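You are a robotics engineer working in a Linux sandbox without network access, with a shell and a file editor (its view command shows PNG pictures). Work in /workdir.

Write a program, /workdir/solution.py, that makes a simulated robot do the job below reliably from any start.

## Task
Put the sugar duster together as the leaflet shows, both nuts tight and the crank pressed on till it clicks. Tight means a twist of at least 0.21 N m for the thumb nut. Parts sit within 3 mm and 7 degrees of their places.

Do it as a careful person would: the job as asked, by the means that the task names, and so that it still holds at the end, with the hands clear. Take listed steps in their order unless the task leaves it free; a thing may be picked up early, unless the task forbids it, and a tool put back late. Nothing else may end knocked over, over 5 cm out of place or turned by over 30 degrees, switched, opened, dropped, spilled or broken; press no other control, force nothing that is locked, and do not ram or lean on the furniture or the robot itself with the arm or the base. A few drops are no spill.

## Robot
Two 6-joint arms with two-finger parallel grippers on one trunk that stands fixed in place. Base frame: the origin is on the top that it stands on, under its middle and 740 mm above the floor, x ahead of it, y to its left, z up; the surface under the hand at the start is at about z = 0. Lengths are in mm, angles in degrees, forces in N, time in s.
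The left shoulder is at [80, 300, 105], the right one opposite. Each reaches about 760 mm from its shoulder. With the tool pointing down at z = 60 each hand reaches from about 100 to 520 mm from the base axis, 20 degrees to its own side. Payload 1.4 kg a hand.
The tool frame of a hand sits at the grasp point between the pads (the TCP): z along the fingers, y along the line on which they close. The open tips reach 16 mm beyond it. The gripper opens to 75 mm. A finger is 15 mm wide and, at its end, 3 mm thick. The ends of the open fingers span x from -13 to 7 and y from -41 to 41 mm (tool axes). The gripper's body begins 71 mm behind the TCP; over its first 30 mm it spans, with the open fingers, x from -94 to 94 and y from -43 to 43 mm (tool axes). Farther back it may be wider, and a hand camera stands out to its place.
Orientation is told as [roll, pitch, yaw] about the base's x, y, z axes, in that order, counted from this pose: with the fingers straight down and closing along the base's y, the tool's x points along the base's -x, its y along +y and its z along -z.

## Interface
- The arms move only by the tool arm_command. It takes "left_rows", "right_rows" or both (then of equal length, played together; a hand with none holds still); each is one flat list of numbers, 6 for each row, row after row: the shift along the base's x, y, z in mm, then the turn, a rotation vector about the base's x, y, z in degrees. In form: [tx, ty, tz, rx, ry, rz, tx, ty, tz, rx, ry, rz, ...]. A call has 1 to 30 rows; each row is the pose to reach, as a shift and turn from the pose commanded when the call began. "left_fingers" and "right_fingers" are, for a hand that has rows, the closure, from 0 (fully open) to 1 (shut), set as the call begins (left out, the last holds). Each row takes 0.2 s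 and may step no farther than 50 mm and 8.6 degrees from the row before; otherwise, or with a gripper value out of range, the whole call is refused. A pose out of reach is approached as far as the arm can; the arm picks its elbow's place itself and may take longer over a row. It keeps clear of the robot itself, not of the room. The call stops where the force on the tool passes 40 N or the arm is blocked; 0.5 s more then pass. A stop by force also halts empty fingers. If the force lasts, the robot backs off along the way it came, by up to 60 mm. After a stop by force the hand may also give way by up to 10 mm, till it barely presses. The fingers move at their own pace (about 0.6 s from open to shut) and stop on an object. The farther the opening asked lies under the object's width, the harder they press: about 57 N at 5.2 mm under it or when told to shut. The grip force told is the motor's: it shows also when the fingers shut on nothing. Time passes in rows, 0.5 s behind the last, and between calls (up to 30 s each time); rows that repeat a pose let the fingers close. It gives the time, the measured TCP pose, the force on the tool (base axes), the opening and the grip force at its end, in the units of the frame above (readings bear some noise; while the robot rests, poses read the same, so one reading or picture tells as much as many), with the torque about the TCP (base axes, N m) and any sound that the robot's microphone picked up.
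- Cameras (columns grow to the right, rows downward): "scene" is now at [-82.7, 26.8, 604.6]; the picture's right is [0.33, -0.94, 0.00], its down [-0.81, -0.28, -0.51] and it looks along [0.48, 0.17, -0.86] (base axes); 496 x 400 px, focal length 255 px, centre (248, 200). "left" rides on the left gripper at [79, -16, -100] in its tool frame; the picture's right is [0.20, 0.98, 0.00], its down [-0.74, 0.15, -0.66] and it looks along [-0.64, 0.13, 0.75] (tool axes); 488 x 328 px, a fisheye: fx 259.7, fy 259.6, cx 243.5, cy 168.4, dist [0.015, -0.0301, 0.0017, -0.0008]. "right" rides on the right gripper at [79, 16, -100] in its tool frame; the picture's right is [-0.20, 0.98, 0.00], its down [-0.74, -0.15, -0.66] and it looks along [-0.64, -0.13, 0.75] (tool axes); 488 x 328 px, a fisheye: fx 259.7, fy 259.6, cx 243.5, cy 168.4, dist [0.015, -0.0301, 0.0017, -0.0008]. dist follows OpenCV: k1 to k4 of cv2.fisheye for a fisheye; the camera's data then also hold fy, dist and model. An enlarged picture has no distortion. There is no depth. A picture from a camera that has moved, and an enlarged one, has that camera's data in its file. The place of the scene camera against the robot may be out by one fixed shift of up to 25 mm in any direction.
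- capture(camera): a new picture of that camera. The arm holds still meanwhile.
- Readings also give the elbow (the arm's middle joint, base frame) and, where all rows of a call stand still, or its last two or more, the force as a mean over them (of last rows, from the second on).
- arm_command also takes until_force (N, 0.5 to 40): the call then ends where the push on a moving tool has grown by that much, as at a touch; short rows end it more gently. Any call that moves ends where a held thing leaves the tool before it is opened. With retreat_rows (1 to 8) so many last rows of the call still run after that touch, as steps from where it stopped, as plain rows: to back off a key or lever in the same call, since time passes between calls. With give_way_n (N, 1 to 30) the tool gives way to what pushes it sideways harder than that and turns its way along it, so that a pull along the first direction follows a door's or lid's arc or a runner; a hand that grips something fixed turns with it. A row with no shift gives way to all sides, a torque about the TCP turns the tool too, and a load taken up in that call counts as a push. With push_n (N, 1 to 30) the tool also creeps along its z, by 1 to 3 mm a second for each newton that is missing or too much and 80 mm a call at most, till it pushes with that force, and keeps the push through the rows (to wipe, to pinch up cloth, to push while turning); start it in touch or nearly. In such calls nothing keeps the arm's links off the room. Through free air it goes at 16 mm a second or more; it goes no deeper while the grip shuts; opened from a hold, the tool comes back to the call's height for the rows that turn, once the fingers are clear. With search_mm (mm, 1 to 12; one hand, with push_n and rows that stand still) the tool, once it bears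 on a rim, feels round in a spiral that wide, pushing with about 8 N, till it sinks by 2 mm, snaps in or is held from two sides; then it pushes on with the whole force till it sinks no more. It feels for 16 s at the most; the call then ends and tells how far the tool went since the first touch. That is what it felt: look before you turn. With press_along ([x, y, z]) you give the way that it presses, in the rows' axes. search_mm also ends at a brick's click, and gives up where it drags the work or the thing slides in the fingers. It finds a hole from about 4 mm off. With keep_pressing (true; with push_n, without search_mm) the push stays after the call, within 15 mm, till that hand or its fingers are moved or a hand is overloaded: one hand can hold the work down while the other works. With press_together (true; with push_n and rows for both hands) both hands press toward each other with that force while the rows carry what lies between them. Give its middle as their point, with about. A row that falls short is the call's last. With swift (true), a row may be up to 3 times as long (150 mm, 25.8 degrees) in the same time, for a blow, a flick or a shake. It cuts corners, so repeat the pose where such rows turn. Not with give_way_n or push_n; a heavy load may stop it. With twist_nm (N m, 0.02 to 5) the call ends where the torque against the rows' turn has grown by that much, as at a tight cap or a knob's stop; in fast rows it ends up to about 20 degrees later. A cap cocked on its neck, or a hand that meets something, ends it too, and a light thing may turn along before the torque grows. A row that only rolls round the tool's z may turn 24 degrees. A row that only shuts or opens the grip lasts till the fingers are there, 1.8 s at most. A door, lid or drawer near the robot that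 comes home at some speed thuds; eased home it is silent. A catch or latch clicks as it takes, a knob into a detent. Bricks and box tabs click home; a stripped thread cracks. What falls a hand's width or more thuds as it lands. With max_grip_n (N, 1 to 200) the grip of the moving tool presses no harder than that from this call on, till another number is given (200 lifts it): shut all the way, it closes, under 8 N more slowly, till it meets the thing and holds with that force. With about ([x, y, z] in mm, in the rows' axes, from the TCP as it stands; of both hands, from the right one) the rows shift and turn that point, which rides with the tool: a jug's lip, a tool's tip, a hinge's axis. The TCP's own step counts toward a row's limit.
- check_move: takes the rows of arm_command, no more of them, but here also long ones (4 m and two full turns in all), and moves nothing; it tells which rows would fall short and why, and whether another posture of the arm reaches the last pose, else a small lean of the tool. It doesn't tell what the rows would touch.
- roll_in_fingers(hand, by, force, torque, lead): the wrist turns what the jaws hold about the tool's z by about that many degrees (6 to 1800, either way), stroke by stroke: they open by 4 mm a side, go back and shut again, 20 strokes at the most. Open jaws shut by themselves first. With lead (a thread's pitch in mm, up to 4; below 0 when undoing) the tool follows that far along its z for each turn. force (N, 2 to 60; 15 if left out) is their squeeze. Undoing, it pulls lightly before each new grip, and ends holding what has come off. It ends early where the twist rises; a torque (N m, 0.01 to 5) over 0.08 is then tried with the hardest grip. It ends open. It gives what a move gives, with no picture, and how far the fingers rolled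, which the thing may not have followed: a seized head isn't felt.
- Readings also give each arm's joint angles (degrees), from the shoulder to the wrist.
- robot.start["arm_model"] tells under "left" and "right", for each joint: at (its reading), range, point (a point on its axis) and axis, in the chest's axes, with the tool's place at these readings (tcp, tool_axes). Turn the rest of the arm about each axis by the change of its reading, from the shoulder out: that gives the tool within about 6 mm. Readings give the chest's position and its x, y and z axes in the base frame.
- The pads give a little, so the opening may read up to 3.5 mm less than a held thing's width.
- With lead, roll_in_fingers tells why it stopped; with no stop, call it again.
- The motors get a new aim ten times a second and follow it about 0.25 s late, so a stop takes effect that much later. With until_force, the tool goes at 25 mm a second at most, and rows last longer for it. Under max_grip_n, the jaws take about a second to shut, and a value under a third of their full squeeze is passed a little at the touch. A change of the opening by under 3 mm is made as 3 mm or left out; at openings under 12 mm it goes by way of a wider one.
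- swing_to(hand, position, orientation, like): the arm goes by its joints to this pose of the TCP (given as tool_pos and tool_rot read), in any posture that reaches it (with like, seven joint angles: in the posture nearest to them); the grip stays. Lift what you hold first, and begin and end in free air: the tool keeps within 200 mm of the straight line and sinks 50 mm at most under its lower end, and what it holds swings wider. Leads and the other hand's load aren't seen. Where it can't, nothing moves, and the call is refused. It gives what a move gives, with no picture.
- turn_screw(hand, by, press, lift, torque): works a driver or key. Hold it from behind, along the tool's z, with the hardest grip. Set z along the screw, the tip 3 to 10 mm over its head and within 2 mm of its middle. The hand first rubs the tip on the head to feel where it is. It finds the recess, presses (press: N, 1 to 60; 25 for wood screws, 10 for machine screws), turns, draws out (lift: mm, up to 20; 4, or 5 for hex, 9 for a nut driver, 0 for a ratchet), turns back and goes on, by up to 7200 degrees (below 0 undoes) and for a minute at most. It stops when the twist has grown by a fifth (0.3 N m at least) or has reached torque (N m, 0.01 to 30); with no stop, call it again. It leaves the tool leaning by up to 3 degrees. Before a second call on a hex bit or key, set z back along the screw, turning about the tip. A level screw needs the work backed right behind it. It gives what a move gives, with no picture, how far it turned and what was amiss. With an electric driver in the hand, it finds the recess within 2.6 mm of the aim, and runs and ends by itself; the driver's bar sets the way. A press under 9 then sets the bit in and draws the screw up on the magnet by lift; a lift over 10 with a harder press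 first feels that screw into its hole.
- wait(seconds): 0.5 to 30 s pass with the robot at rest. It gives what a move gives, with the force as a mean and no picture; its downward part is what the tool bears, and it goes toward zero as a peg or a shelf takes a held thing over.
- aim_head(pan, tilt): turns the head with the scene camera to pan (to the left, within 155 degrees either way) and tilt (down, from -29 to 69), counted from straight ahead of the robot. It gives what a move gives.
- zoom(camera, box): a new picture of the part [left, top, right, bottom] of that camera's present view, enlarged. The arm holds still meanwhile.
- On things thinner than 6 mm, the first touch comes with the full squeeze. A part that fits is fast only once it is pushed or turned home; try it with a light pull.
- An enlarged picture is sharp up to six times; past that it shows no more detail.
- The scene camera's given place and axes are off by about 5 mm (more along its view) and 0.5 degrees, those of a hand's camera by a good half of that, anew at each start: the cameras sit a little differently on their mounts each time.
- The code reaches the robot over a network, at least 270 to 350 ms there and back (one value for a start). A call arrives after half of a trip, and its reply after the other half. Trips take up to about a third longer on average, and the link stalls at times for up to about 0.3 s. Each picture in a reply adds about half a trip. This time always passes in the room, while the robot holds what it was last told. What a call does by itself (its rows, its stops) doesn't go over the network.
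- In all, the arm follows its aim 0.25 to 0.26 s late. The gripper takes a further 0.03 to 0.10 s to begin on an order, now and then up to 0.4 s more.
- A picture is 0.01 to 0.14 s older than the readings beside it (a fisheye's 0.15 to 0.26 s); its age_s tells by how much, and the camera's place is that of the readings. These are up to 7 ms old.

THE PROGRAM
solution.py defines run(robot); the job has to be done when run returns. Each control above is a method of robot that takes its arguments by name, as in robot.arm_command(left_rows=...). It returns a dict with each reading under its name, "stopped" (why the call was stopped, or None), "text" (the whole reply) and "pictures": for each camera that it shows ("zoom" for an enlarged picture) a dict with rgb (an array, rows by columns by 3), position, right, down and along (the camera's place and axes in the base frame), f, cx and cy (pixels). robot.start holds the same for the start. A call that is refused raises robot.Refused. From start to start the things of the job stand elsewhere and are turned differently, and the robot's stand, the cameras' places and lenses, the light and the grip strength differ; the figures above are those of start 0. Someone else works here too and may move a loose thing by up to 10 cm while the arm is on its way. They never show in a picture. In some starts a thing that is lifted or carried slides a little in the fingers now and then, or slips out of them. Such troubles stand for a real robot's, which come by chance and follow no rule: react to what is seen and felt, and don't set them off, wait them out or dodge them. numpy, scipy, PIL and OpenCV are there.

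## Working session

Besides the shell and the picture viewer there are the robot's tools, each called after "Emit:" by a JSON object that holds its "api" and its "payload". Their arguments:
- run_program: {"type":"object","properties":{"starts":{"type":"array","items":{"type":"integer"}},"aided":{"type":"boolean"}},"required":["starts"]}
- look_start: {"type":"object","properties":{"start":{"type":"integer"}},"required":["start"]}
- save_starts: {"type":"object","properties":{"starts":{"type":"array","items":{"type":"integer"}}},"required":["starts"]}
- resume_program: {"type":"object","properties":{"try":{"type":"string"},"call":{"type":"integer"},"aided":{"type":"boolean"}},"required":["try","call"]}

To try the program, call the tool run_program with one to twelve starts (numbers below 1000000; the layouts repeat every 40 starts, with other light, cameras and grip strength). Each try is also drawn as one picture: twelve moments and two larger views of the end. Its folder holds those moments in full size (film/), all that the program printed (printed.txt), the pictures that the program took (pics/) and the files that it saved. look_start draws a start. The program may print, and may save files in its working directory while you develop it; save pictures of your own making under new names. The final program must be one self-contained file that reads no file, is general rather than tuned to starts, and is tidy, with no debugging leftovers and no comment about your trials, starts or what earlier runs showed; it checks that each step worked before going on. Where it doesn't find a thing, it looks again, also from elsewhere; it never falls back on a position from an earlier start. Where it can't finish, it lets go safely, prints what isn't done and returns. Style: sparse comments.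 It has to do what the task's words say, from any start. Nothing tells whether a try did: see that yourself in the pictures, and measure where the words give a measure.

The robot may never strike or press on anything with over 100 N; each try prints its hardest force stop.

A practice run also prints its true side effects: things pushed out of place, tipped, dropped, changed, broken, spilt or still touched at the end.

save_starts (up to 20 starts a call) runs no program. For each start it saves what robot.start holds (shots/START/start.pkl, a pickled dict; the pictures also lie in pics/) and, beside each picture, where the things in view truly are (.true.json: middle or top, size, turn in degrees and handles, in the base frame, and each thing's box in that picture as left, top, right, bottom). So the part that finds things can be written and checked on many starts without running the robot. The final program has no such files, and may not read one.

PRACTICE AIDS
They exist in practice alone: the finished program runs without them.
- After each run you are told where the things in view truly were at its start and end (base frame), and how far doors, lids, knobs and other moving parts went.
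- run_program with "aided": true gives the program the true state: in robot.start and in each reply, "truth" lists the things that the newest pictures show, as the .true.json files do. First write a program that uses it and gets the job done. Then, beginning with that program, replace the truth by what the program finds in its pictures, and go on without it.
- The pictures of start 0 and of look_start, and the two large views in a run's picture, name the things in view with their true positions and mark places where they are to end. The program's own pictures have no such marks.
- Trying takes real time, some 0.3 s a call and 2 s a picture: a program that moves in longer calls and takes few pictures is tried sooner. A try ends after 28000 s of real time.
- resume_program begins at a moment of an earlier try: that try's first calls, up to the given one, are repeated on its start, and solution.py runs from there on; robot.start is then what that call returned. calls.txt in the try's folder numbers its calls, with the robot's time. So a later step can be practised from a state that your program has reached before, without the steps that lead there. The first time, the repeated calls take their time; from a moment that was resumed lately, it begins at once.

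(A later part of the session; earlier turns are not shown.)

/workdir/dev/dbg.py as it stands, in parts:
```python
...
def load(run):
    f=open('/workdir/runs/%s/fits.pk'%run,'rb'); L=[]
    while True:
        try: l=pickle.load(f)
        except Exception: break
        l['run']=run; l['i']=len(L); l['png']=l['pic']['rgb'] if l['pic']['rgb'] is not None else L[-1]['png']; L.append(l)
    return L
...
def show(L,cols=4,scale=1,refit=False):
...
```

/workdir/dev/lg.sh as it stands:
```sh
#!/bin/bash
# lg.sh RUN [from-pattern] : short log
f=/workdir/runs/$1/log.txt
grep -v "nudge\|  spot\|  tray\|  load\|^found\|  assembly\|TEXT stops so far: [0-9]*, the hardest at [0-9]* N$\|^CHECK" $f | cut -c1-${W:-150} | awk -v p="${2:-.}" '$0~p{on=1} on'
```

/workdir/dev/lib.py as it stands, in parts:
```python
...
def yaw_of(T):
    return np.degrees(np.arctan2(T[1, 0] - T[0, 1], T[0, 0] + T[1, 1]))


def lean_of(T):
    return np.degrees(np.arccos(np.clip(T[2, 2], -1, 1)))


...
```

```bash
cd /workdir && cat src/a_math.py src/b_shape.py src/c_vision.py src/e_find.py src/f_calib.py
```

```text
"""Assembles the sugar duster in the order of its leaflet. Lengths are in mm, angles in degrees."""
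import itertools
from dataclasses import dataclass, field

import cv2
import numpy as np
from scipy.spatial import ConvexHull
from scipy.spatial.transform import Rotation

norm = np.linalg.norm


class Trouble(Exception):
    """A step did not work out."""


# ---------------------------------------------------------------- poses

def turn(axis, angle):
    c, s = np.cos(np.radians(angle)), np.sin(np.radians(angle))
    i, j = (axis + 1) % 3, (axis + 2) % 3
    R = np.eye(3)
    R[i, i], R[i, j], R[j, i], R[j, j] = c, -s, s, c
    return R


def pose(p=(0, 0, 0), R=np.eye(3)):
    T = np.eye(4)
    T[:3, :3], T[:3, 3] = R, p
    return T


def upright(x, y, z, yaw=0):
    return pose((x, y, z), turn(2, yaw))


def raised(T, height):
    return pose((0, 0, height)) @ T


def spun(T, angle):
    return T @ upright(0, 0, 0, angle)


def facing_away(T):
    return T if T[:2, 0] @ T[:2, 3] > 0 else spun(T, 180)


def inv(T):
    return pose(-T[:3, :3].T @ T[:3, 3], T[:3, :3].T)


def apply(T, P):
    return np.asarray(P, float) @ T[:3, :3].T + T[:3, 3]


def expm(x):
    return pose(x[:3], cv2.Rodrigues(np.radians(x[3:], dtype=float))[0])


def logm(T):
    return np.r_[T[:3, 3], Rotation.from_matrix(T[:3, :3]).as_rotvec(degrees=True)]


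def yaw_of(T):
    return np.degrees(np.arctan2(T[1, 0] - T[0, 1], T[0, 0] + T[1, 1]))


def lean_of(T):
    return np.degrees(np.arccos(np.clip(T[2, 2], -1, 1)))


def wrap(angle, period=360):
    return (angle + period / 2) % period - period / 2


def spread(*sigmas):
    return np.diag(np.square(sigmas, dtype=float))


def axes(right, down, along):
    U, _, V = np.linalg.svd(np.array([right, down, along]).T)
    return U @ V


# ---------------------------------------------------------------- shapes

class Cylinder:
    def __init__(self, r, z0, z1, at=(0, 0)):
        self.r, self.z0, self.z1, self.at = r, z0, z1, np.array(at)

    def span(self, P, D):
        Q = P[:, :2] - self.at
        a, b = (D[:, :2] ** 2).sum(1) + 1e-12, (Q * D[:, :2]).sum(1)
        w = np.sqrt(np.maximum(b * b - a * ((Q * Q).sum(1) - self.r ** 2), 0))
        t = (np.array([self.z0, self.z1]) - P[:, 2:]) / (D[:, 2:] + 1e-12)
        return np.maximum((-b - w) / a, t.min(1)), np.minimum((-b + w) / a, t.max(1))

    def distance(self, P):
        side = np.hypot(P[:, 0] - self.at[0], P[:, 1] - self.at[1]) - self.r
        end = np.maximum(self.z0 - P[:, 2], P[:, 2] - self.z1)
        return np.where((side > 0) & (end > 0), np.hypot(side, end), np.maximum(side, end))


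class Hull:
    def __init__(self, corners):
        planes = np.unique(ConvexHull(corners).equations.round(6), axis=0)
        self.normals, self.offsets = planes[:, :3], planes[:, 3]

    def span(self, P, D):
        rate = D @ self.normals.T + 1e-12
        t = -(P @ self.normals.T + self.offsets) / rate
        return np.where(rate < 0, t, -1e9).max(1), np.where(rate > 0, t, 1e9).min(1)

    def distance(self, P):
        return (P @ self.normals.T + self.offsets).max(1)


def corners(hx, hy, z, at=(0, 0), yaw=0):
    return (np.array([[-hx, -hy, z], [hx, -hy, z], [hx, hy, z], [-hx, hy, z]]) + [*at, 0]) @ turn(2, yaw).T


def block(hx, hy, z0, z1, at=(0, 0), yaw=0):
    return Hull(np.r_[corners(hx, hy, z0, at, yaw), corners(hx, hy, z1, at, yaw)])


class Shape:
    """Solids that block sight and motion, and the edges that show in a picture."""

    def __init__(self):
        self.solids, self.lines, self.circles, self.cones = [], [], [], []

    def solid(self, body, hole=None):
        self.solids.append((body, hole))
        return self

    def tube(self, r, z0, z1, bore=0, at=(0, 0)):
        return self.solid(Cylinder(r, z0, z1, at), Cylinder(bore, z0 - 99, z1 + 99, at) if bore else None)

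    def lathe(self, *profile, at=(0, 0)):
        """Edges of a turned face, given as (radius, height) pairs; it has a contour where it rises."""
        self.circles += [(*at, z, r, 0) for r, z in profile]
        self.cones += [(*at, *a, *b) for a, b in zip(profile, profile[1:]) if b[1] - a[1] > 2]
        return self

    def wire(self, r, z, half):
        self.circles += [(0, 0, z, r, half), (0, 0, z, r, -half)]
        return self

    def loop(self, points):
        self.lines += zip(points, np.roll(points, 1, 0))
        return self

    def box(self, hx, hy, z0, z1, at=(0, 0), yaw=0, bore=0):
        low, high = corners(hx, hy, z0, at, yaw), corners(hx, hy, z1, at, yaw)
        self.lines += zip(low, high)
        if bore:
            self.loop(corners(bore, bore, z1, at, yaw))
        hole = block(bore, bore, z0 - 99, z1 + 99, at, yaw) if bore else None
        return self.loop(high).solid(Hull(np.r_[low, high]), hole)

    def outline(self, eye, step):
        """Points along the edges as seen from the eye, and the edges' directions there."""
        lines, P, D = list(self.lines), [], []
        for x, y, r0, z0, r1, z1 in self.cones:
            level = r0 + (r1 - r0) * (eye[2] - z0) / (z1 - z0)
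            half = np.arccos(np.clip(level / (np.hypot(eye[0] - x, eye[1] - y) + 1e-9), -1, 1))
            for a in np.arctan2(eye[1] - y, eye[0] - x) + np.array([-half, half]):
                lines.append([np.array([x + r * np.cos(a), y + r * np.sin(a), z]) for r, z in ((r0, z0), (r1, z1))])
        for a, b in lines:
            n = max(2, int(norm(b - a) / step))
            P.append(a + (b - a) * (np.arange(n)[:, None] + .5) / n)
            D.append(np.tile((b - a) / norm(b - a), (n, 1)))
        for x, y, z, r, half in self.circles:
            t = np.linspace(0, 2 * np.pi, max(8, int(2 * np.pi * r / step)), endpoint=False)
            P.append(np.c_[x + r * np.cos(t), y + r * np.sin(t), z + 0 * t])
            D.append(np.c_[-np.sin(t), np.cos(t), 0 * t])
            if half:
                sideways = np.cross(D[-1], eye - P[-1])
                P[-1] += np.sign(half) * max(abs(half), .27 * step) * sideways / norm(sideways, axis=1)[:, None]
        return np.vstack(P), np.vstack(D)

    def hides(self, eye, P):
        reach = norm(eye - P, axis=1)
        D = (eye - P) / reach[:, None]
        hidden = np.zeros(len(P), bool)
        for body, hole in self.solids:
            a, b = body.span(P, D)
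            a, b = np.maximum(a, 0), np.minimum(b, reach)
            depth = b - a
            if hole:
                c, d = hole.span(P, D)
                depth -= np.maximum(0, np.minimum(b, d) - np.maximum(a, c))
            hidden |= depth > .4
        return hidden

    def seen(self, eye, step):
        P, D = self.outline(eye, step)
        shown = ~self.hides(eye, P)
        return P[shown], D[shown]

    def distance(self, P):
        return np.min([np.maximum(body.distance(P), -hole.distance(P)) if hole else body.distance(P)
                       for body, hole in self.solids], axis=0)


# ---------------------------------------------------------------- fitting shapes to pictures

class View:
    """A pinhole picture, taken from the camera pose T."""

    def __init__(self, picture, T):
        self.rgb, self.f, self.T = np.asarray(picture['rgb']), picture['f'], T
        self.centre = np.array([picture['cx'], picture['cy']]) - .5
        self.size = np.array(self.rgb.shape[1::-1])
        self.image = cv2.GaussianBlur(self.rgb.astype(np.float32), (0, 0), .8)
        self.gx = cv2.Sobel(self.image, -1, 1, 0, scale=1 / 8)
        self.gy = cv2.Sobel(self.image, -1, 0, 1, scale=1 / 8)
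        self.maps, self.colours = None, None

    def pixels(self, P):
        C = (P - self.T[:3, 3]) @ self.T[:3, :3]
        return C[..., :2] / np.maximum(C[..., 2:], 1) * self.f + self.centre

    def ground(self, u, z):
        rays = np.c_[(u - self.centre) / self.f, np.ones(len(u))] @ self.T[:3, :3].T
        return self.T[:3, 3] + rays * (z - self.T[2, 3]) / np.minimum(rays[:, 2:], -1e-6)

    def inside(self, u, border=3):
        return ((u > border) & (u < self.size - 1 - border)).all(-1)

    def across(self, P, D):
        u = self.pixels(P)
        t = self.pixels(P + .05 * D) - u
        return u, np.c_[-t[:, 1], t[:, 0]] / (norm(t, axis=1)[:, None] + 1e-12)

    def lookup(self, table, u, outside, *layer):
        shown = self.inside(u, 0)
        u = np.where(shown[..., None], u + .5, 0).astype(int)
        return np.where(shown, table[(*layer, u[..., 1], u[..., 0])], outside)

    def directions(self, P, D):
        n = self.across(P, D)[1]
        return np.round(np.arctan2(n[:, 1], n[:, 0]) * 8 / np.pi).astype(int) % 8

    def painted(self, colour):
        if self.colours is None:
            r, g, b = np.log(self.image + 8).transpose(2, 0, 1)
            red, yellow = (r - g > .5) & (b - g < .3), (b - g < -.42) & (r - g <= .5) & (r - g > -.1)
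            plain, light = ~red & ~yellow & (r - g > -.17) & (b - g < .3), g - np.median(g)
            self.colours = dict(red=red, yellow=yellow, plain=plain, dark=plain & (light < -.2), pale=plain & (light > 0))
        return self.colours[colour]

    def edge_maps(self):
        """Distance to the nearest edge, for each of eight edge directions."""
        if self.maps is None:
            angle, strength = slopes(self.gx, self.gy)
            dx, dy = ((16 * strength * f(angle)).astype(np.int16) for f in (np.cos, np.sin))
            edge = cv2.Canny(dx, dy, 30, 60, L2gradient=True) > 0
            alike = [edge & (np.abs(np.cos(angle - k * np.pi / 8)) > .94) for k in range(8)]
            self.maps = np.array([cv2.distanceTransform((~a).astype(np.uint8), cv2.DIST_L2, 3) for a in alike])
        return self.maps

    def edges_near(self, u, n, reach):
        """Offsets along n and strengths of the three best edges at each point."""
        steps = np.arange(-reach - 1, reach + 1.01, .5)
        X, Y = ((u[:, i, None] + n[:, i, None] * steps).astype(np.float32) for i in (0, 1))
        gx, gy = (cv2.remap(g, X, Y, cv2.INTER_CUBIC) for g in (self.gx, self.gy))
        nx, ny = n[:, 0, None, None], n[:, 1, None, None]
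        a, along = np.sqrt(((gx * nx + gy * ny) ** 2).mean(2)), np.sqrt(((gy * nx - gx * ny) ** 2).mean(2))
        m = a[:, 1:-1]
        peak = np.where((m > a[:, :-2]) & (m >= a[:, 2:]) & (m > 1.2) & (along[:, 1:-1] < .5 * m + .3), m, 0)
        i, k = np.arange(len(u))[:, None], np.argsort(-peak, axis=1)[:, :3]
        bend = np.minimum(a[i, k] - 2 * a[i, k + 1] + a[i, k + 2], -1e-6)
        return np.where(peak[i, k] > 0, steps[k + 1] + .25 * (a[i, k] - a[i, k + 2]) / bend, 1e3), peak[i, k]


def slopes(gx, gy):
    xx, yy, xy = (gx * gx).mean(2), (gy * gy).mean(2), (gx * gy).mean(2)
    return .5 * np.arctan2(2 * xy, xx - yy), np.sqrt((xx + yy) / 2 + np.hypot((xx - yy) / 2, xy))


@dataclass
class Match:
    T: np.ndarray
    share: float = 0.
    count: int = 0
    information: np.ndarray = None


class Fit:
    """Finds the pose T of a rigid group of (shape, pose in the group) behind (shape, world pose) covers."""

    def __init__(self, view, group, T, cov, covers=()):
        self.view, self.group, self.prior, self.cov, self.covers = view, group, T, cov, list(covers)
        self.weight = np.linalg.inv(cov)

    def visible(self, T, spacing):
        eye = self.view.T[:3, 3]
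        step = spacing * norm(eye - T[:3, 3]) / self.view.f
        parts = [(shape.outline(apply(inv(T @ S), eye), step), S) for shape, S in self.group]
        P = np.vstack([apply(S, p) for (p, _), S in parts])
        D = np.vstack([d @ S[:3, :3].T for (_, d), S in parts])
        W = apply(T, P)
        keep = np.flatnonzero(self.view.inside(self.view.pixels(W)))
        for shape, S in [(shape, T @ S) for shape, S in self.group] + self.covers:
            S = inv(S)
            keep = keep[~shape.hides(apply(S, eye), apply(S, W[keep]))]
        return P[keep], D[keep]

    def search(self, seed):
        T, view, rng = self.prior, self.view, np.random.default_rng(seed)
        P, D = self.visible(T, 5)
        if len(P) < 12:
            return T
        some = rng.permutation(len(P))[:160]
        P, D = P[some], D[some]
        way = view.directions(apply(T, P), D @ T[:3, :3].T)
        best, cov = np.zeros((1, 6)), self.cov
        for cap in (24, 14, 9, 6, 4, 3):
            X = np.r_[best, rng.multivariate_normal(best[:10].mean(0), cov, 1200 if len(best) == 1 else 400)]
            R = T[:3, :3] @ Rotation.from_rotvec(X[:, 3:], degrees=True).as_matrix()
            u = view.pixels(P @ R.transpose(0, 2, 1) + apply(T, X[:, :3])[:, None])
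            miss = np.minimum(view.lookup(view.edge_maps(), u, .7 * cap, way) / cap, 1)
            best = X[np.argsort(miss.mean(1) + .002 * ((X @ self.weight) * X).sum(1))[:24]]
            cov = 1.3 * np.cov(best.T) + 1e-3 * self.cov
        return T @ expm(best[0])

    def refine(self, T):
        view = self.view
        slack = max(1, .25 * view.f / norm(view.T[:3, 3] - T[:3, 3]))
        for reach, sigma in ((6, 3), (4, 1.5), (3, .8 * slack), (1 + slack, .6 * slack)):
            P, D = self.visible(T, 4)
            if len(P) < 12:
                return Match(T)
            u, n = view.across(apply(T, P), D @ T[:3, :3].T)
            offsets, strengths = view.edges_near(u, n, reach)
            rows = np.arange(len(P))
            for _ in range(4):
                E = offsets - ((view.pixels(apply(T, P)) - u) * n).sum(1)[:, None]
                W = np.minimum(strengths / 6, 1) / (1 + (E / sigma) ** 2) ** 2
                e, w = E[rows, W.argmax(1)], .2 * W.max(1)
                S = inv(view.T) @ T
                C = apply(S, P)
                g = np.c_[n, -(n * C[:, :2]).sum(1) / C[:, 2]] * view.f / C[:, 2:] @ S[:3, :3]
                J = np.c_[g, np.radians(np.cross(P, g))]
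                H = (J.T * w) @ J
                T = T @ expm(np.linalg.solve(H + self.weight, (J.T * w) @ e + self.weight @ logm(inv(T) @ self.prior)))
        return Match(T, np.mean(np.abs(e) < slack), len(P), H)

    def best(self, enough=.75, tries=3):
        found = []
        for seed in range(tries):
            found.append(self.refine(self.search(seed)))
            if found[-1].share > enough:
                break
        return max(found, key=lambda match: match.share * min(match.count, 40))


# ---------------------------------------------------------------- finding parts

@dataclass(eq=False)
class Find:
    thing: Thing
    view: View
    share: float
    count: int


def paint_share(view, kind, R, places):
    shares = [view.lookup(view.painted(colour), view.pixels(P @ R.T + places[:, None]), False).mean(1)
              for colour, P in kind.paint]
    return np.min(shares, axis=0)


def likely_places(view, kind, z, count):
    """Upright poses at which the part's edges and colours agree best with the picture."""
    step = 5 if kind.radius > 60 else 2.5
    yaws = np.arange(0, kind.symmetry, min(20, 700 / kind.radius)) if kind.symmetry else [0]
    u = np.mgrid[0:view.size[0]:step, 0:view.size[1]:step].reshape(2, -1).T
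    places = view.ground(u, z + kind.height / 2) - [0, 0, kind.height / 2]
    cells = (u * 3 // view.size) @ [1, 3]
    near = (norm(places[:, :2], axis=1) < 950) & (places[:, 0] > -80)
    closeness = np.maximum(1 - view.edge_maps() / (1.6 * step), 0)
    closeness -= np.array([cv2.blur(layer, (41, 41)) for layer in closeness])
    rated = []
    for yaw in yaws:
        R, chosen = turn(2, yaw), np.flatnonzero(near)
        chosen = chosen[paint_share(view, kind, R, places[chosen]) > .55]
        for cell in np.unique(cells[chosen]):
            here = places[chosen[cells[chosen] == cell]]
            T = pose(here.mean(0), R)
            P, D = kind.shape.seen(apply(inv(T), view.T[:3, 3]), 3)
            some = np.linspace(0, len(P) - 1, 56).astype(int)
            P, D = P[some] @ R.T, D[some] @ R.T
            score = view.lookup(closeness, view.pixels(P + here[:, None]), 0, view.directions(P + T[:3, 3], D)).mean(1)
            rated += [(score[i], upright(*here[i], yaw)) for i in np.argsort(-score)[:60] if score[i] > .2]
    best = []
    for _, T in sorted(rated, key=lambda entry: -entry[0]):
        if len(best) < count and all(norm((T - other)[:2, 3]) > 16 for other in best):
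            best.append(T)
    return best


def find(view, kind, covers=(), heights=.5):
    """The parts of this kind that stand upright in the view."""
    finds, z = [], {BASE: 0, BRIDGE: 12, COLUMN: 4}.get(kind, 2.5)
    group = [(kind.shape, pose())] + [(HOLDER.shape, pose())] * (kind is COLUMN)
    for T in likely_places(view, kind, z, 5 if kind in (NUT, COLUMN) else 3):
        doubt = 2 + kind.radius / 20
        cov = spread(doubt, doubt, heights, .15, .15, min(12, 450 / kind.radius) if kind.symmetry else .01)
        match = Fit(view, group, T, cov, covers).best(.8, 2)
        if match.share > .45 and paint_share(view, kind, match.T[:3, :3], match.T[None, :3, 3])[0] > .55:
            finds.append(Find(Thing(kind, match.T), view, match.share, match.count))
    return finds


# ---------------------------------------------------------------- calibration

class Calibration:
    """Fits both arms' errors to their sightings of the base, which stands flat on the table."""

    def __init__(self, arms):
        self.arms, self.sightings, self.places = arms, [], []
        self.x, self.cov = np.zeros(2 * len(ARM_ERRORS)), spread(*ARM_ERRORS, *ARM_ERRORS)

    def base_is_near(self, T):
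        self.places.append([*T[:2, 3], yaw_of(T)])
        self.x = np.r_[self.x, self.places[-1]]
        self.solve()

    def base(self):
        return upright(*self.x[-3:-1], 0, self.x[-1])

    def expect(self, arm, q, place):
        """The base as the camera should see it, the unknowns that bear on that, and its slopes by them."""
        n = len(ARM_ERRORS)
        index = np.r_[n * self.arms.index(arm) + np.arange(n), 2 * n + 3 * place + np.arange(3)]
        seen = [inv(arm.camera(q, v[:n])) @ upright(*v[n:-1], 0, v[-1])
                for v in self.x[index] + np.r_[np.zeros((1, n + 3)), .01 * np.eye(n + 3)]]
        return seen[0], index, np.array([logm(inv(seen[0]) @ T) for T in seen[1:]]).T / .01

    def solve(self):
        centre = np.r_[np.zeros(2 * len(ARM_ERRORS)), np.ravel(self.places)]
        prior = np.r_[ARM_ERRORS, ARM_ERRORS, [18, 18, 2] * len(self.places)] ** -2.
        for _ in range(3):
            H, b = np.diag(prior), prior * (centre - self.x)
            for arm, q, place, T, weight in self.sightings:
                expected, index, J = self.expect(arm, q, place)
                e = logm(inv(expected) @ T)
                H[np.ix_(index, index)] += J.T @ weight @ J
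                b[index] += J.T @ weight @ e
            self.cov = np.linalg.inv(H)
            self.x = self.x + self.cov @ b
        for arm, errors in zip(self.arms, self.x[:2 * len(ARM_ERRORS)].reshape(2, -1)):
            arm.errors = errors

    def sight(self, arm, view, covers):
        """Adds the view if the base is found in it where it can be."""
        place = len(self.places) - 1
        expected, index, J = self.expect(arm, arm.q, place)
        floor = spread(.4, .4, .4, .08, .08, .08)
        cov = J @ self.cov[np.ix_(index, index)] @ J.T + 4 * floor
        match = Fit(view, [(BASE.shape, pose())], view.T @ expected, 2 * cov, covers).best(.8, 6)
        T = inv(view.T) @ match.T
        e = logm(inv(expected) @ T)
        if match.share < .7 or match.count < 150 or e @ np.linalg.solve(cov, e) > 40:
            return False
        weight = np.linalg.inv(np.linalg.inv(match.information + 1e-6 * np.eye(6)) + floor)
        self.sightings.append((arm, arm.q, place, T, weight))
        self.solve()
        return True
```

```bash
cd /workdir && cat dev/drv.py dev/e8.py dev/off.py dev/dbg.py dev/ed.py; ls runs | tail -20; ls runs/032_start8
```

```text
import pickle,time,traceback
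np.set_printoptions(precision=2,suppress=True,linewidth=170)
LF=open('log.txt','w')
def log(*a): print(*a,file=LF,flush=True)
LOG=[]; T0=time.time(); FF=open('fits.pk','wb'); LASTV=[None]; NOW=[0]
_best=Fit.best
def _b(self,*a,**k):
    m=_best(self,*a,**k)
    if TAG[0]:
        f=self; v=f.view; kinds={id(k.shape):n for n,k in globals().items() if isinstance(k,Kind)}; kinds.update({id(s):'F%d'%k for k,s in FINGERS.items()})
        new=LOG[-1:]!=[id(v.rgb)] or LASTV[0] is not v; LOG[:]=[id(v.rgb)]; LASTV[0]=v
        pickle.dump(dict(tag=TAG[0],t=NOW[0],pic=dict(rgb=cv2.imencode('.png',v.rgb)[1] if new else None,f=v.f,cx=v.centre[0]+.5,cy=v.centre[1]+.5),cam=v.T,group=[(kinds.get(id(s)),S) for s,S in f.group],covers=[(kinds.get(id(s)),S) for s,S in f.covers],prior=f.prior,cov=f.cov,T=m.T,share=m.share,count=m.count),FF); FF.flush()
    return m
Fit.best=_b; TAG=['']
NAMES={'bearing ring':RING,'catch pan':PAN,'wire grid':GRID,'square column':COLUMN,'hopper bridge':BRIDGE,'thumb nut':NUT,'spout collar':COLLAR,'hopper tube':TUBE,'sieve cup':CUP,'stirring paddle':PADDLE,'hopper lid':LID,'shaft bush':BUSH,'crank handle':CRANK,'duster base':BASE}
def true_thing(t):
    k=NAMES[t['name']]; T=upright(*t['centre'][:2],t['foot_top_z'][0],t['yaw'])
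    return Thing(k,T@pose((-21,0,0)) if k is CRANK else T)
SENDS=[]; _send=Arm.send
def _s(self,aims,*a,**k):
    q0=self.q; a0=self.aim
    try: _send(self,aims,*a,**k)
    finally:
        odd=[l for l in self.reply['text'].split('\n') if not l.startswith(('left_','right_','time_s','chest','head pan','stops so far')) and 'joints allow' not in l]
        if odd: log('   TEXT',' | '.join(odd)[:200])
        NOW[0]=self.reply['time_s']
        SENDS.append(dict(hand=self.hand,q0=q0,a0=a0,aims=np.array(aims),q=self.q,sag=self.sag.copy(),tag=TAG[0],F=self.force,M=self.torque,t=self.reply['time_s'],opening=self.opening))
Arm.send=_s
def compare(job):
    out=[]
    for t in job.robot.start.get('truth',[]):
        if t['name'] in NAMES:
            k=true_thing(t); c=[x for x in job.loose+job.built if x.kind is k.kind]
            if c: out.append('%s %s'%(k.kind.name,min([(x.T-k.T)[:3,3] for x in c],key=norm).round()))
    log('vs truth','; '.join(out))
def dump():
    pickle.dump(SENDS,open('sends.pkl','wb'))
def dump_views(job): pickle.dump([(dict(rgb=v.rgb,f=v.f,cx=v.centre[0]+.5,cy=v.centre[1]+.5),v.T) for v in job.views],open('views.pkl','wb'))
import os,io,glob
KINDS={n:k for n,k in list(globals().items()) if isinstance(k,Kind)}
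ROBOT=[None]
def _plain(o,memo):
    if id(o) in memo: return ('ref',memo[id(o)])
    if isinstance(o,Kind): return ('K',[n for n,k in KINDS.items() if k is o][0])
    if o is ROBOT[0]: return ('R',)
    if isinstance(o,View): return ('v',None)
    if isinstance(o,(Arm,Thing,Load,Calibration,Grip,Plan,Bench)):
        memo[id(o)]=len(memo); i=memo[id(o)]
        return ('o',type(o).__name__,i,{k:_plain(v,memo) for k,v in o.__dict__.items() if k not in('views',)})
    if isinstance(o,(list,tuple)): return ('l',type(o).__name__,[_plain(v,memo) for v in o])
    if isinstance(o,dict) and 'pictures' not in o and 'rgb' not in o: return ('d',[(_plain(k,memo),_plain(v,memo)) for k,v in o.items()])
    if isinstance(o,dict): return ('v',{k:v for k,v in o.items() if k not in('pictures','rgb','truth')})
    return ('v',o)
def _rich(p,memo):
    t=p[0]
    if t=='ref': return memo[p[1]]
    if t=='K': return KINDS[p[1]]
    if t=='R': return ROBOT[0]
    if t=='v': return p[1]
    if t=='l': return (list if p[1]=='list' else tuple)(_rich(v,memo) for v in p[2])
    if t=='d': return {_rich(k,memo):_rich(v,memo) for k,v in p[1]}
    o=memo[p[2]]=object.__new__(globals()[p[1]])
    for k,v in p[3].items(): setattr(o,k,_rich(v,memo))
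    return o
def now(job): return max(a.reply['time_s'] for a in job.arms)
def checkpoint(job,tag):
    ROBOT[0]=job.robot; r=job.robot.wait(seconds=.5)
    for a in job.arms: a.note(r)
    pickle.dump(_plain(job,{}),open('ck_%.1f.pkl'%r['time_s'],'wb')); log('CHECKPOINT',tag,r['time_s'])
def restore(robot):
    ROBOT[0]=robot; t=robot.start['time_s']
    if t<1: return None
    src=open('/workdir/dev/resume.txt').read().strip()
    f=min(glob.glob('/workdir/runs/%s/ck_*.pkl'%src),key=lambda f:abs(float(f.split('ck_')[1][:-4])-t))
    log('RESTORED',f,t); job=_rich(pickle.load(open(f,'rb')),{}); job.views=[]
    for a in job.arms: a.note(robot.start); a.adrift=getattr(a,'adrift',True)
    return job
_log=log; SEEN={}
def log(*a):
    _log(*a)
    if a[0]=='DONE': dump(); checkpoint(JOB[0],a[1])
    if a[0] in ('TROUBLE',): dump(); print(*a)
JOB=[None]; _fit=Job.fit
def _f(self,step): TAG[0]=step.kind.name; _fit(self,step)
Job.fit=_f
class Spy:
    def __init__(s,r): s.r=r
    def __getattr__(s,n): return getattr(s.r,n)
    def zoom(s,**k):
        out=s.r.zoom(**k); job=JOB[0]
        for t in out.get('truth',[]):
            c=np.array(t['centre'] if 'centre' in t else [0,0,0]); old=SEEN.setdefault(t['name'],[])
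            held=job.load and NAMES.get(t['name']) is job.load.thing.kind
            if not held and all(norm(c-o)>3 for o in old):
                if old: _log('   TRUTH',t['name'],c,t.get('yaw'),{k:v for k,v in t.items() if k in('tilt','lean','up','lies')})
                old.append(c)
        return out
def run(robot):
    robot=Spy(robot); job=JOB[0]=restore(robot)
    try:
        if not job:
            job=JOB[0]=Job(robot); job.survey(); compare(job); checkpoint(job,'survey')
        job.assemble(); print('all done')
    except Exception as e: print(TAG[0],repr(e)); log(traceback.format_exc())
    dump(); print('cpu %.0f'%time.process_time())
import sys,os,glob,pickle,time
os.makedirs('/tmp/off',exist_ok=True); os.chdir('/tmp/off')
exec(compile(open('/workdir/dev/lib.py').read(),'lib','exec')); exec(compile(open('/workdir/dev/drv.py').read(),'drv','exec'))
def log(*a): print(*a)
def state(run,k=0):
    fs=sorted(glob.glob('/workdir/runs/%s/ck_*.pkl'%run),key=lambda f:float(f.split('ck_')[1][:-4]))
    job=_rich(pickle.load(open(fs[k],'rb')),{}); job.views=[]; return job
def tilt_of(G): return np.degrees(np.arcsin(np.clip(-G[2,0],-1,1)))
def told(p): return p and '%s t%.0f o%.0f c%.1f'%(p.arm.hand[0],tilt_of(p.tool),p.opening,p.cost)
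def why(job,thing,Ts,arm,opening,heights):
    kind=thing.kind; others=[t for t in job.things() if t is not thing]; grip=kind.grips[0]; out=[]
    for tilt in sorted(TILTS):
        best=(-99,'far')
        for T in Ts:
          for az in grip.azimuths:
            G=grip.tool(az,tilt); qs=[arm.joints(raised(T@G,h)) for h in heights]
            if min(arm.leeway(q) for q in qs)>3:
                g=clearances([np.vstack([balls(arm,q,opening) for q in qs]+[balls(arm,qs[0],grip.width)])],others)[0]
                best=max(best,(g.min(),(['table']+[t.kind.name for t in others])[g.argmin()]))
        if best[1]!='far': out.append('%d:%.1f %s'%(tilt,*best))
    print(kind.name,arm.hand,'; '.join(out))
import json
from PIL import Image
def pic(path):
    d=json.load(open(path.replace('.png','.json'))); d['rgb']=np.array(Image.open(path).convert('RGB')); return d
def head(job,path):
    p=pic(path); return View(p,pose(job.head_shift+p['position'],axes(p['right'],p['down'],p['along'])))
def scatter(panels,out='/workdir/m1.png',cols=3,S=360):
    ims=[]
    for x,y,c,label in panels:
        im=np.full((S,S,3),255,np.uint8); x,y=np.array(x,float),np.array(y,float); c=np.zeros(len(x)) if c is None else (np.array(c,float)-min(c))/(np.ptp(c)+1e-9)
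        for a,b,k in zip(x,y,c): cv2.circle(im,(int(20+(S-30)*(a-x.min())/np.ptp(x)),int(S-25-(S-45)*(b-y.min())/np.ptp(y))),2,(int(255*k),0,int(255*(1-k))),-1)
        cv2.putText(im,'%s x %.1f..%.1f y %.1f..%.1f'%(label,x.min(),x.max(),y.min(),y.max()),(2,12),0,.36,(0,0,0),1); cv2.rectangle(im,(0,0),(S-1,S-1),(0,0,0)); ims.append(im)
    while len(ims)%cols: ims.append(ims[0]*0)
    Image.fromarray(np.vstack([np.hstack(ims[i:i+cols]) for i in range(0,len(ims),cols)])).save(out)
import numpy as np, cv2
from PIL import Image
import lib
from lib import *
LAST=[]
_best=lib.Fit.best
def best(self,*a,**k):
    m=_best(self,*a,**k); LAST.append((self,m)); return m
lib.Fit.best=best
def picture(view,fits,scale=2,prior=False):
    im=cv2.resize((255*(view.rgb/255.)**.7).astype(np.uint8),None,fx=scale,fy=scale,interpolation=cv2.INTER_CUBIC)
    for f,m in fits:
        P,D=f.visible(m.T,5)
        if len(P)==0: continue
        u,n=view.across(apply(m.T,P),D@m.T[:3,:3].T); off,_=view.edges_near(u,n,2)
        for p,e in zip(u,np.abs(off).min(1)):
            cv2.circle(im,tuple(np.round(((p+.5)*scale-.5)*16).astype(int)),12,(0,255,0) if e<1 else (255,0,255),-1,cv2.LINE_AA,4)
    return im
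def sheet(ims,cols,out='/workdir/m1.png'):
    h=max(i.shape[0] for i in ims); w=max(i.shape[1] for i in ims); W=np.zeros((h*((len(ims)+cols-1)//cols),w*cols,3),np.uint8)
    for k,i in enumerate(ims): W[k//cols*h:k//cols*h+i.shape[0],k%cols*w:k%cols*w+i.shape[1]]=i
    Image.fromarray(W).save(out)
import pickle
np.set_printoptions(precision=2,suppress=True,linewidth=170)
def shape_of(n): return FINGERS[int(n[1:])] if n[0]=='F' and n[1] in '-1' else getattr(lib,n).shape
def load(run):
    f=open('/workdir/runs/%s/fits.pk'%run,'rb'); L=[]
    while True:
        try: l=pickle.load(f)
        except Exception: break
        l['run']=run; l['i']=len(L); l['png']=l['pic']['rgb'] if l['pic']['rgb'] is not None else L[-1]['png']; L.append(l)
    return L
def rebuild(l):
    v=View(dict(l['pic'],rgb=cv2.imdecode(l['png'],1)),l['cam']); return Fit(v,[(shape_of(n),S) for n,S in l['group'] if n],l['prior'],l['cov'],[(shape_of(n),S) for n,S in l['covers'] if n])
def show(L,cols=4,scale=1,refit=False):
    ims=[];last=None
    for l in L:
        f=rebuild(l); m=f.best() if refit else Match(l['T'],l['share'],l['count']); txt='%s %.2f/%d'%(l['group'][0][0],m.share,m.count)
        if last is not None and last is l['png']: fits.append((f,m)); ims.pop(); label+=' '+txt
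        else: fits=[(f,m)]; label='%d %.0fs '%(l['i'],l['t'])+txt
        im=picture(f.view,fits,scale); cv2.putText(im,label,(3,14),0,.45,(0,0,0),3); cv2.putText(im,label,(3,14),0,.45,(255,255,0),1); ims.append(im); last=l['png']
    sheet(ims,cols)
def sub(f,a,b,n=1):
    f='/workdir/src/'+f if '/' not in f else f
    s=open(f).read(); assert s.count(a)>=1,(f,a); open(f,'w').write(s.replace(a,b) if n==0 else s.replace(a,b,n))
def between(f,a,b,new):
    f='/workdir/src/'+f if '/' not in f else f
    s=open(f).read(); i=s.index(a); j=s.index(b,i+1) if b else len(s); open(f,'w').write(s[:i]+new+s[j:])
020_start3
021_start3
022_start3
023_start3
024_start3
025_start3
026_start3
027_start3
028_start0
028_start1
028_start2
028_start4
029_start2
030_start2
031_start2
032_start0
032_start1
032_start2
032_start4
032_start8
calls.txt
ck_1173.2.pkl
ck_1239.5.pkl
ck_1292.1.pkl
ck_1351.2.pkl
ck_1399.4.pkl
ck_1458.0.pkl
ck_150.9.pkl
ck_1545.3.pkl
ck_209.4.pkl
ck_260.4.pkl
ck_316.6.pkl
ck_369.0.pkl
ck_419.8.pkl
ck_471.5.pkl
ck_837.1.pkl
film
film.png
fits.pk
log.txt
pics
printed.txt
sends.pkl
solution.py
```

```bash
cd /workdir && W=170 dev/lg.sh 032_start8 "DONE bush" | head -90
```

```text
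DONE bush
crank left cost 5.5 tilt 31 40 1550.5
  at grip [-2.01  2.56 -2.2   1.46  0.27  0.3 ]
  opening 20.5 22
  paddle 0.69/42 [ 0.27  0.83 -0.02 -0.1   0.03  0.  ]
  paddle 0.69/42 [-0.01 -0.07  0.01  0.01 -0.   -0.  ]
  over gate [ 0.21 -0.3  -2.71 -0.32 -0.15  0.54]
  sink to 7.5 at 11.28 [  0.06  -1.47 -11.28   0.6    1.36   0.1 ] [ 4.  -0.7  6.1]
  sink to 7.5 at 11.12 [  0.16  -1.79 -11.12   0.66   1.38  -0.14] [ 3.5 -2.5  4.1]
  sink to 7.5 at 10.31 [  0.91  -0.88 -10.31  -0.14  -0.25  -0.26] [-1.2  0.9  2.7]
  sink to 7.5 at 10.08 [ -1.74   0.66 -10.08  -0.05   0.17  -0.34] [-0.6  0.2  2.7]
  paddle 0.44/43 [-0.3  -0.86  0.01  0.11 -0.04 -0.  ]
  over gate [ 0.07  0.08 -4.1   0.06  0.57 -0.17]
  sink to 7.5 at 11.24 [  0.55  -0.75 -11.24   1.09   1.76   0.05] [ 3.1 -1.7  5.2]
  sink to 7.5 at 11.15 [  0.76  -0.62 -11.15   0.99   1.37   0.08] [ 3.9 -2.2  6. ]
  sink to 7.5 at 10.44 [  1.09   0.27 -10.44   0.29  -0.01  -0.18] [-3.2  1.4  0.7]
  sink to 7.5 at 10.22 [ -1.76   1.45 -10.22   0.42   0.4   -0.23] [-0.5  1.1  3.8]
  paddle 0.53/43 [-0.52 -1.33 -0.02  0.17 -0.07 -0.  ]
  over gate [ 0.14 -0.13 -3.   -0.2  -1.21  0.59]
  sink to 7.5 at 11.22 [ -0.44   0.78 -11.22   1.07   1.63   0.05] [ 4.5 -1.3  5.9]
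  sink to 7.5 at 11.21 [  0.52   0.65 -11.21   0.99   1.47  -0.07] [ 4.7 -0.5  6.9]
  sink to 7.5 at 10.43 [  0.24   0.43 -10.43   0.16  -0.08  -0.33] [-0.8  0.8  2.3]
  sink to 7.5 at 10.21 [ -0.96   1.39 -10.21   0.13   0.17  -0.29] [-0.2  0.   5.8]
   TRUTH hopper lid [346.  96. 195.] -62.0 {'tilt': 0}
  paddle 0.52/42 [ 0.51  1.46  0.   -0.19  0.06  0.  ]
  over gate [ 0.1  -0.1  -3.43 -0.94  0.66  0.25]
  sink to 7.5 at 11.22 [  1.46  -0.18 -11.22   0.71   1.57   0.12] [ 4.1 -2.8  6. ]
  sink to 7.5 at 11.34 [  2.14   0.47 -11.34   0.91   1.26   0.08] [ 3.1 -2.2  5.9]
  sink to 7.5 at 11.22 [  1.79   0.35 -11.22   1.15   1.3    0.02] [ 2.7 -2.4  6.2]
  sink to 7.5 at 10.39 [ -0.23   0.09 -10.39   0.07   0.13  -0.18] [-1.7  0.6  1.9]
  paddle 0.48/42 [-0.02 -0.16  0.    0.03 -0.   -0.  ]
  over gate [ 0.11 -0.25 -4.16 -0.42 -0.47  0.58]
  sink to 7.5 at 10.83 [ -2.94   0.63 -10.83   1.04   1.63  -0.29] [ 3.9 -3.   5.9]
  sink to 7.5 at 9.92 [-1.88  1.67 -9.92  0.35  0.45 -0.06] [-3.3  1.9  0.4]
  sink to 7.5 at 10.18 [ -1.96   2.06 -10.18   0.48   0.35  -0.2 ] [-2.8  1.8  1.4]
  sink to 7.5 at 10.30 [ -2.08   2.01 -10.3    0.44   0.26  -0.23] [-2.4  1.3  2.4]
   TRUTH shaft bush [346.  94. 203.] 49.0 {'tilt': 0}
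  paddle 0.50/42 [ 0.08  0.13  0.   -0.02  0.01 -0.  ]
  over gate [-0.02  0.15 -2.64  0.05 -0.45 -0.12]
  sink to 7.5 at 11.12 [ -1.27   0.25 -11.12   1.12   1.61  -0.1 ] [ 3.4 -2.   6.3]
  sink to 7.5 at 10.96 [ -0.55  -0.11 -10.96   1.16   1.69  -0.08] [ 3.6 -1.4  5. ]
  sink to 7.5 at 10.20 [ -0.34   1.34 -10.2    0.26  -0.08  -0.16] [-2.2  1.5  0.7]
  sink to 7.5 at 10.19 [ -2.62   1.68 -10.19   0.34   0.3   -0.39] [-0.4  1.5  1.6]
TROUBLE the crank does not go in 1716.1
Traceback (most recent call last):
  File "solution.py", line 1708, in attempt
    return action(*arguments)
  File "solution.py", line 1805, in _f
    def _f(self,step): TAG[0]=step.kind.name; _fit(self,step)
                                              ~~~~^^^^^^^^^^^
  File "solution.py", line 1665, in fit
    arm, goal = self.load.plan.arm, self.enter(step)
                                    ~~~~~~~~~~^^^^^^
  File "solution.py", line 1555, in enter
    raise Trouble(f'the {kind.name} does not go in')
<run_path>.Trouble: the crank does not go in

During handling of the above exception, another exception occurred:

Traceback (most recent call last):
  File "solution.py", line 1824, in run
    job.assemble(); print('all done')
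    ~~~~~~~~~~~~^^
  File "solution.py", line 1716, in assemble
    self.attempt(self.fit, step)
    ~~~~~~~~~~~~^^^^^^^^^^^^^^^^
  File "solution.py", line 1711, in attempt
    self.recover()
    ~~~~~~~~~~~~^^
  File "solution.py", line 1700, in recover
    self.set_aside()
    ~~~~~~~~~~~~~~^^
  File "solution.py", line 1420, in set_aside
TypeError: can't multiply sequence by non-int of type 'numpy.bool'
```

```bash
cd /workdir && grep -v "nudge" runs/032_start2/log.txt | awk '/DONE bush/{on=1} on' | cut -c1-170 | head -90
```

```text
DONE bush
CHECKPOINT bush 1720.1
  spot crank 0.78/129 [ 0.08  1.73  0.22 -0.   -0.05  0.58]
  tray 0.97/212 [-0.8   0.33 -0.22 -0.    0.    0.25]
crank left cost 9.2 tilt 48 40 1725.4
  spot crank 0.75/283 [-0.67  0.06 -0.3   0.02 -0.17 -0.12]
  at grip [-0.68 -0.82 -0.58  0.33  0.04 -0.2 ]
  opening 20.8 22
  load 0.71/139 [ 1.65  2.53  0.98  0.17 -0.28  2.59]
  assembly 0.53/660 [-1.33 -0.65  1.02  0.04  0.    0.67]
  load 0.74/167 [ 0.38  0.17 -0.07  0.27 -0.13 -0.08]
  paddle 0.51/47 [ 0.27  0.91 -0.04 -0.11  0.03 -0.  ]
  load 0.75/159 [ 0.3   0.27 -0.04  0.24 -0.02 -0.02]
  paddle 0.43/44 [-0.44 -0.93 -0.06  0.12 -0.06  0.  ]
  over gate [-0.12 -0.12 -1.22  0.27 -0.1  -0.87]
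  sink to 7.5 at 5.21 [ 3.25  0.85 -5.21  0.1   0.29  0.28] [4.6 1.9 3.4]
  press 8 [ 1.42 -0.75  0.44 -0.47 -0.97  0.01] [-2.3  0.   7.4] 20.8
  press 11 [ 1.28 -0.56  1.04 -0.29 -0.69 -0.07] [ 0.2  1.8 15.8] 20.8
  press 14 [ 1.51 -0.72  2.41 -0.31 -1.04 -0.16] [ 0.1  0.7 17.7] 20.8
   TEXT heard: snap
  press 17 [ 1.89 -1.29  6.25 -0.35 -1.4  -0.27] [-0.6  0.5 19.3] 20.8
  assembly 0.66/647 [-1.34  0.79  0.89  0.1  -0.   -0.35]
  load 0.79/140 [ 0.55  0.47 -0.01  0.12 -0.25 -0.17]
  centre [ 4.68  0.5  -0.2   0.63  0.08  0.24]
   TRUTH shaft bush [321. 184. 203.] 59.0 {'tilt': 0}
  assembly 0.67/633 [-0.12 -0.9   1.17  0.05  0.06 -0.04]
  load 0.82/142 [ 0.13  0.16 -0.04  0.   -0.02 -0.15]
  centre [ 1.74  0.   -0.51  0.61  0.06 -1.05]
   TRUTH sieve cup [323. 184. 165.] 125.0 {'tilt': 0}
   TRUTH stirring paddle [323. 184. 187.] 19.0 {'tilt': 0}
   TRUTH hopper lid [323. 185. 195.] -58.0 {'tilt': 0}
  assembly 0.68/604 [-0.12  0.22  1.17  0.06  0.06 -0.  ]
  load 0.81/142 [ 0.07  0.   -0.01 -0.03 -0.02  0.02]
  centre [-0.49  0.57 -1.43  0.82  0.39 -1.36]
   TRUTH crank handle [319. 163. 235.] -101.0 {'tilt': 0}
  assembly 0.34/467 [ 1.23 -0.72  0.8   0.13  0.07 -0.54]
TROUBLE the base is not where it was seen 1788.5
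follow base 0.70/1149 [ 2.26  2.34 -1.04 -0.01 -0.09  0.69]
  spot crank 0.74/136 [-0.72  4.29  0.11 -0.   -0.03  1.79]
crank left cost 13.3 tilt 43 40 1809.2
  spot crank 0.77/280 [-0.36 -0.12  0.17  0.04 -0.15  0.18]
  at grip [ 0.32  0.79 -1.07 -0.34  0.51 -0.1 ]
  opening 20.5 22
   TRUTH hopper tube [323. 183. 158.] 148.0 {'tilt': 0}
   TRUTH stirring paddle [325. 183. 204.] 35.0 {'tilt': 2}
   TRUTH shaft bush [325. 183. 203.] 59.0 {'tilt': 0}
  load 0.37/135 [-2.11  4.47 -0.22 -1.2  -0.29  4.6 ]
  load 0.85/111 [ 2.53  2.76 -0.43  0.59  1.32 13.91]
   TRUTH stirring paddle [322. 184. 212.] 18.0 {'tilt': 1}
  assembly 0.54/683 [1.58 0.64 0.8  0.15 0.18 0.24]
  load 0.76/171 [ 0.08 -0.19 -0.04  0.02  0.01  0.22]
  paddle 0.09/47 [ 0.21  0.6   0.   -0.08  0.03  0.  ]
   TRUTH stirring paddle [317. 185. 214.] 18.0 {'tilt': 1}
  load 0.78/165 [-0.09 -0.02  0.03  0.02 -0.02 -0.02]
  paddle 0.22/45 [-0.2  -0.78  0.02  0.09 -0.02 -0.  ]
  over gate [ 0.46  0.69 -3.28 -0.17  0.09  0.08]
  sink to 7.5 at 6.63 [ 0.82 -0.26 -6.63  0.04  0.79 -0.18] [ 3.4 -1.   4.3]
  press 8 [-0.78 -1.62  1.28 -0.72 -0.83 -0.01] [-1.8 -1.8  5. ] 20.5
  press 11 [ 0.   -1.73  2.14 -0.67  0.04  0.02] [ 0.5  0.4 16.5] 20.5
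  press 14 [ 1.1  -1.2   3.69 -0.7  -0.2   0.09] [-0.4  0.8 17.8] 20.5
  press 17 [ 1.59 -2.21  7.32 -0.77 -0.75 -0.09] [ 1.1  0.  20.1] 20.5
  press 20 [ 2.28 -2.32  7.92 -0.79 -0.62 -0.18] [ 0.6  0.6 25.8] 20.5
  press 23 [ 2.71 -2.54  8.42 -0.8  -0.51 -0.35] [-1.6  0.  26.6] 20.5
  press 26 [ 3.05 -2.42  8.94 -0.84 -0.62 -0.29] [ 0.6  0.2 30.2] 20.5
  press 29 [ 2.83 -3.08  9.16 -0.92 -0.65 -0.42] [-0.1 -0.8 33.3] 20.5
  press 32 [ 2.83 -3.04  9.62 -0.92 -0.7  -0.42] [ 1.1 -0.3 35.8] 20.5
TROUBLE the crank does not click on 1858.7
Traceback (most recent call last):
  File "solution.py", line 1708, in attempt
    return action(*arguments)
  File "solution.py", line 1805, in _f
    def _f(self,step): TAG[0]=step.kind.name; _fit(self,step)
                                              ~~~~^^^^^^^^^^^
  File "solution.py", line 1669, in fit
    self.press(step, goal)
    ~~~~~~~~~~^^^^^^^^^^^^
  File "solution.py", line 1630, in press
    raise Trouble('the crank does not click on')
<run_path>.Trouble: the crank does not click on

During handling of the above exception, another exception occurred:

Traceback (most recent call last):
  File "solution.py", line 1824, in run
    job.assemble(); print('all done')
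    ~~~~~~~~~~~~^^
  File "solution.py", line 1716, in assemble
    self.attempt(self.fit, step)
    ~~~~~~~~~~~~^^^^^^^^^^^^^^^^
  File "solution.py", line 1711, in attempt
```

```bash
cd /workdir/dev && cat > t35.py <<'E'
from dbg import *
L=[l for l in load('032_start8') if l['tag']=='crank']
for l in L: print(l['i'],'%.0f'%l['t'],l['group'][0][0],'%.2f/%d'%(l['share'],l['count']),l['T'][:3,3],'lean %.1f yaw %.0f'%(lean_of(l['T']),yaw_of(l['T'])))
show([l for l in L if l['group'][0][0] in('CRANK','PADDLE')][2:9],cols=2,scale=1.5)
E
python3 t35.py; cat ../runs/032_start8/printed.txt | tail -30
```

```text
178 1550 CRANK 0.79/150 [ 307.67 -126.93    3.38] lean 0.1 yaw 104
179 1550 HOPPER_TRAY 0.82/196 [ 373.85 -209.16   -0.02] lean 0.0 yaw 1
180 1553 CRANK 0.53/307 [ 308.75 -125.77    3.53] lean 0.2 yaw 104
181 1566 CRANK 0.62/263 [ 308.12 -121.97   30.22] lean 1.7 yaw 105
182 1572 BASE 0.61/972 [343.98  98.9   -0.35] lean 0.1 yaw 89
183 1572 CRANK 0.57/310 [345.71 104.75 243.19] lean 0.5 yaw 89
184 1572 CRANK 0.67/205 [345.92 104.71 243.14] lean 0.4 yaw 89
185 1572 PADDLE 0.69/42 [344.35 103.2  141.35] lean 0.3 yaw -31
186 1577 CRANK 0.58/307 [343.14 105.05 246.73] lean 0.8 yaw 89
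187 1577 CRANK 0.67/205 [343.31 104.92 246.66] lean 0.7 yaw 89
188 1577 PADDLE 0.69/42 [344.31 103.15 141.36] lean 0.3 yaw -31
189 1602 CRANK 0.54/308 [343.15 105.47 248.4 ] lean 1.3 yaw 89
190 1602 CRANK 0.67/205 [343.44 105.35 248.34] lean 1.5 yaw 89
191 1602 PADDLE 0.44/43 [343.6  102.58 141.37] lean 0.2 yaw -31
192 1624 CRANK 0.57/307 [343.03 102.67 240.69] lean 0.5 yaw 88
193 1624 CRANK 0.68/205 [343.12 102.62 240.68] lean 0.7 yaw 89
194 1624 PADDLE 0.53/43 [343.17 102.28 141.35] lean 0.2 yaw -31
195 1649 CRANK 0.57/308 [342.13 102.95 246.58] lean 0.9 yaw 88
196 1649 CRANK 0.69/205 [342.37 102.93 246.53] lean 1.0 yaw 89
197 1649 PADDLE 0.52/42 [344.37 103.26 141.35] lean 0.4 yaw -31
198 1675 CRANK 0.60/308 [344.66 103.9  240.86] lean 0.3 yaw 89
199 1675 CRANK 0.67/205 [344.73 103.9  240.86] lean 0.2 yaw 89
200 1675 PADDLE 0.48/42 [344.26 103.13 141.35] lean 0.3 yaw -31
201 1695 CRANK 0.60/309 [344.24 105.58 247.63] lean 1.0 yaw 89
202 1695 CRANK 0.69/205 [344.43 105.52 247.57] lean 0.9 yaw 89
203 1695 PADDLE 0.50/42 [344.51 103.34 141.36] lean 0.4 yaw -31
TROUBLE the crank does not go in 1716.1
crank TypeError("can't multiply sequence by non-int of type 'numpy.bool'")
cpu 119
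```

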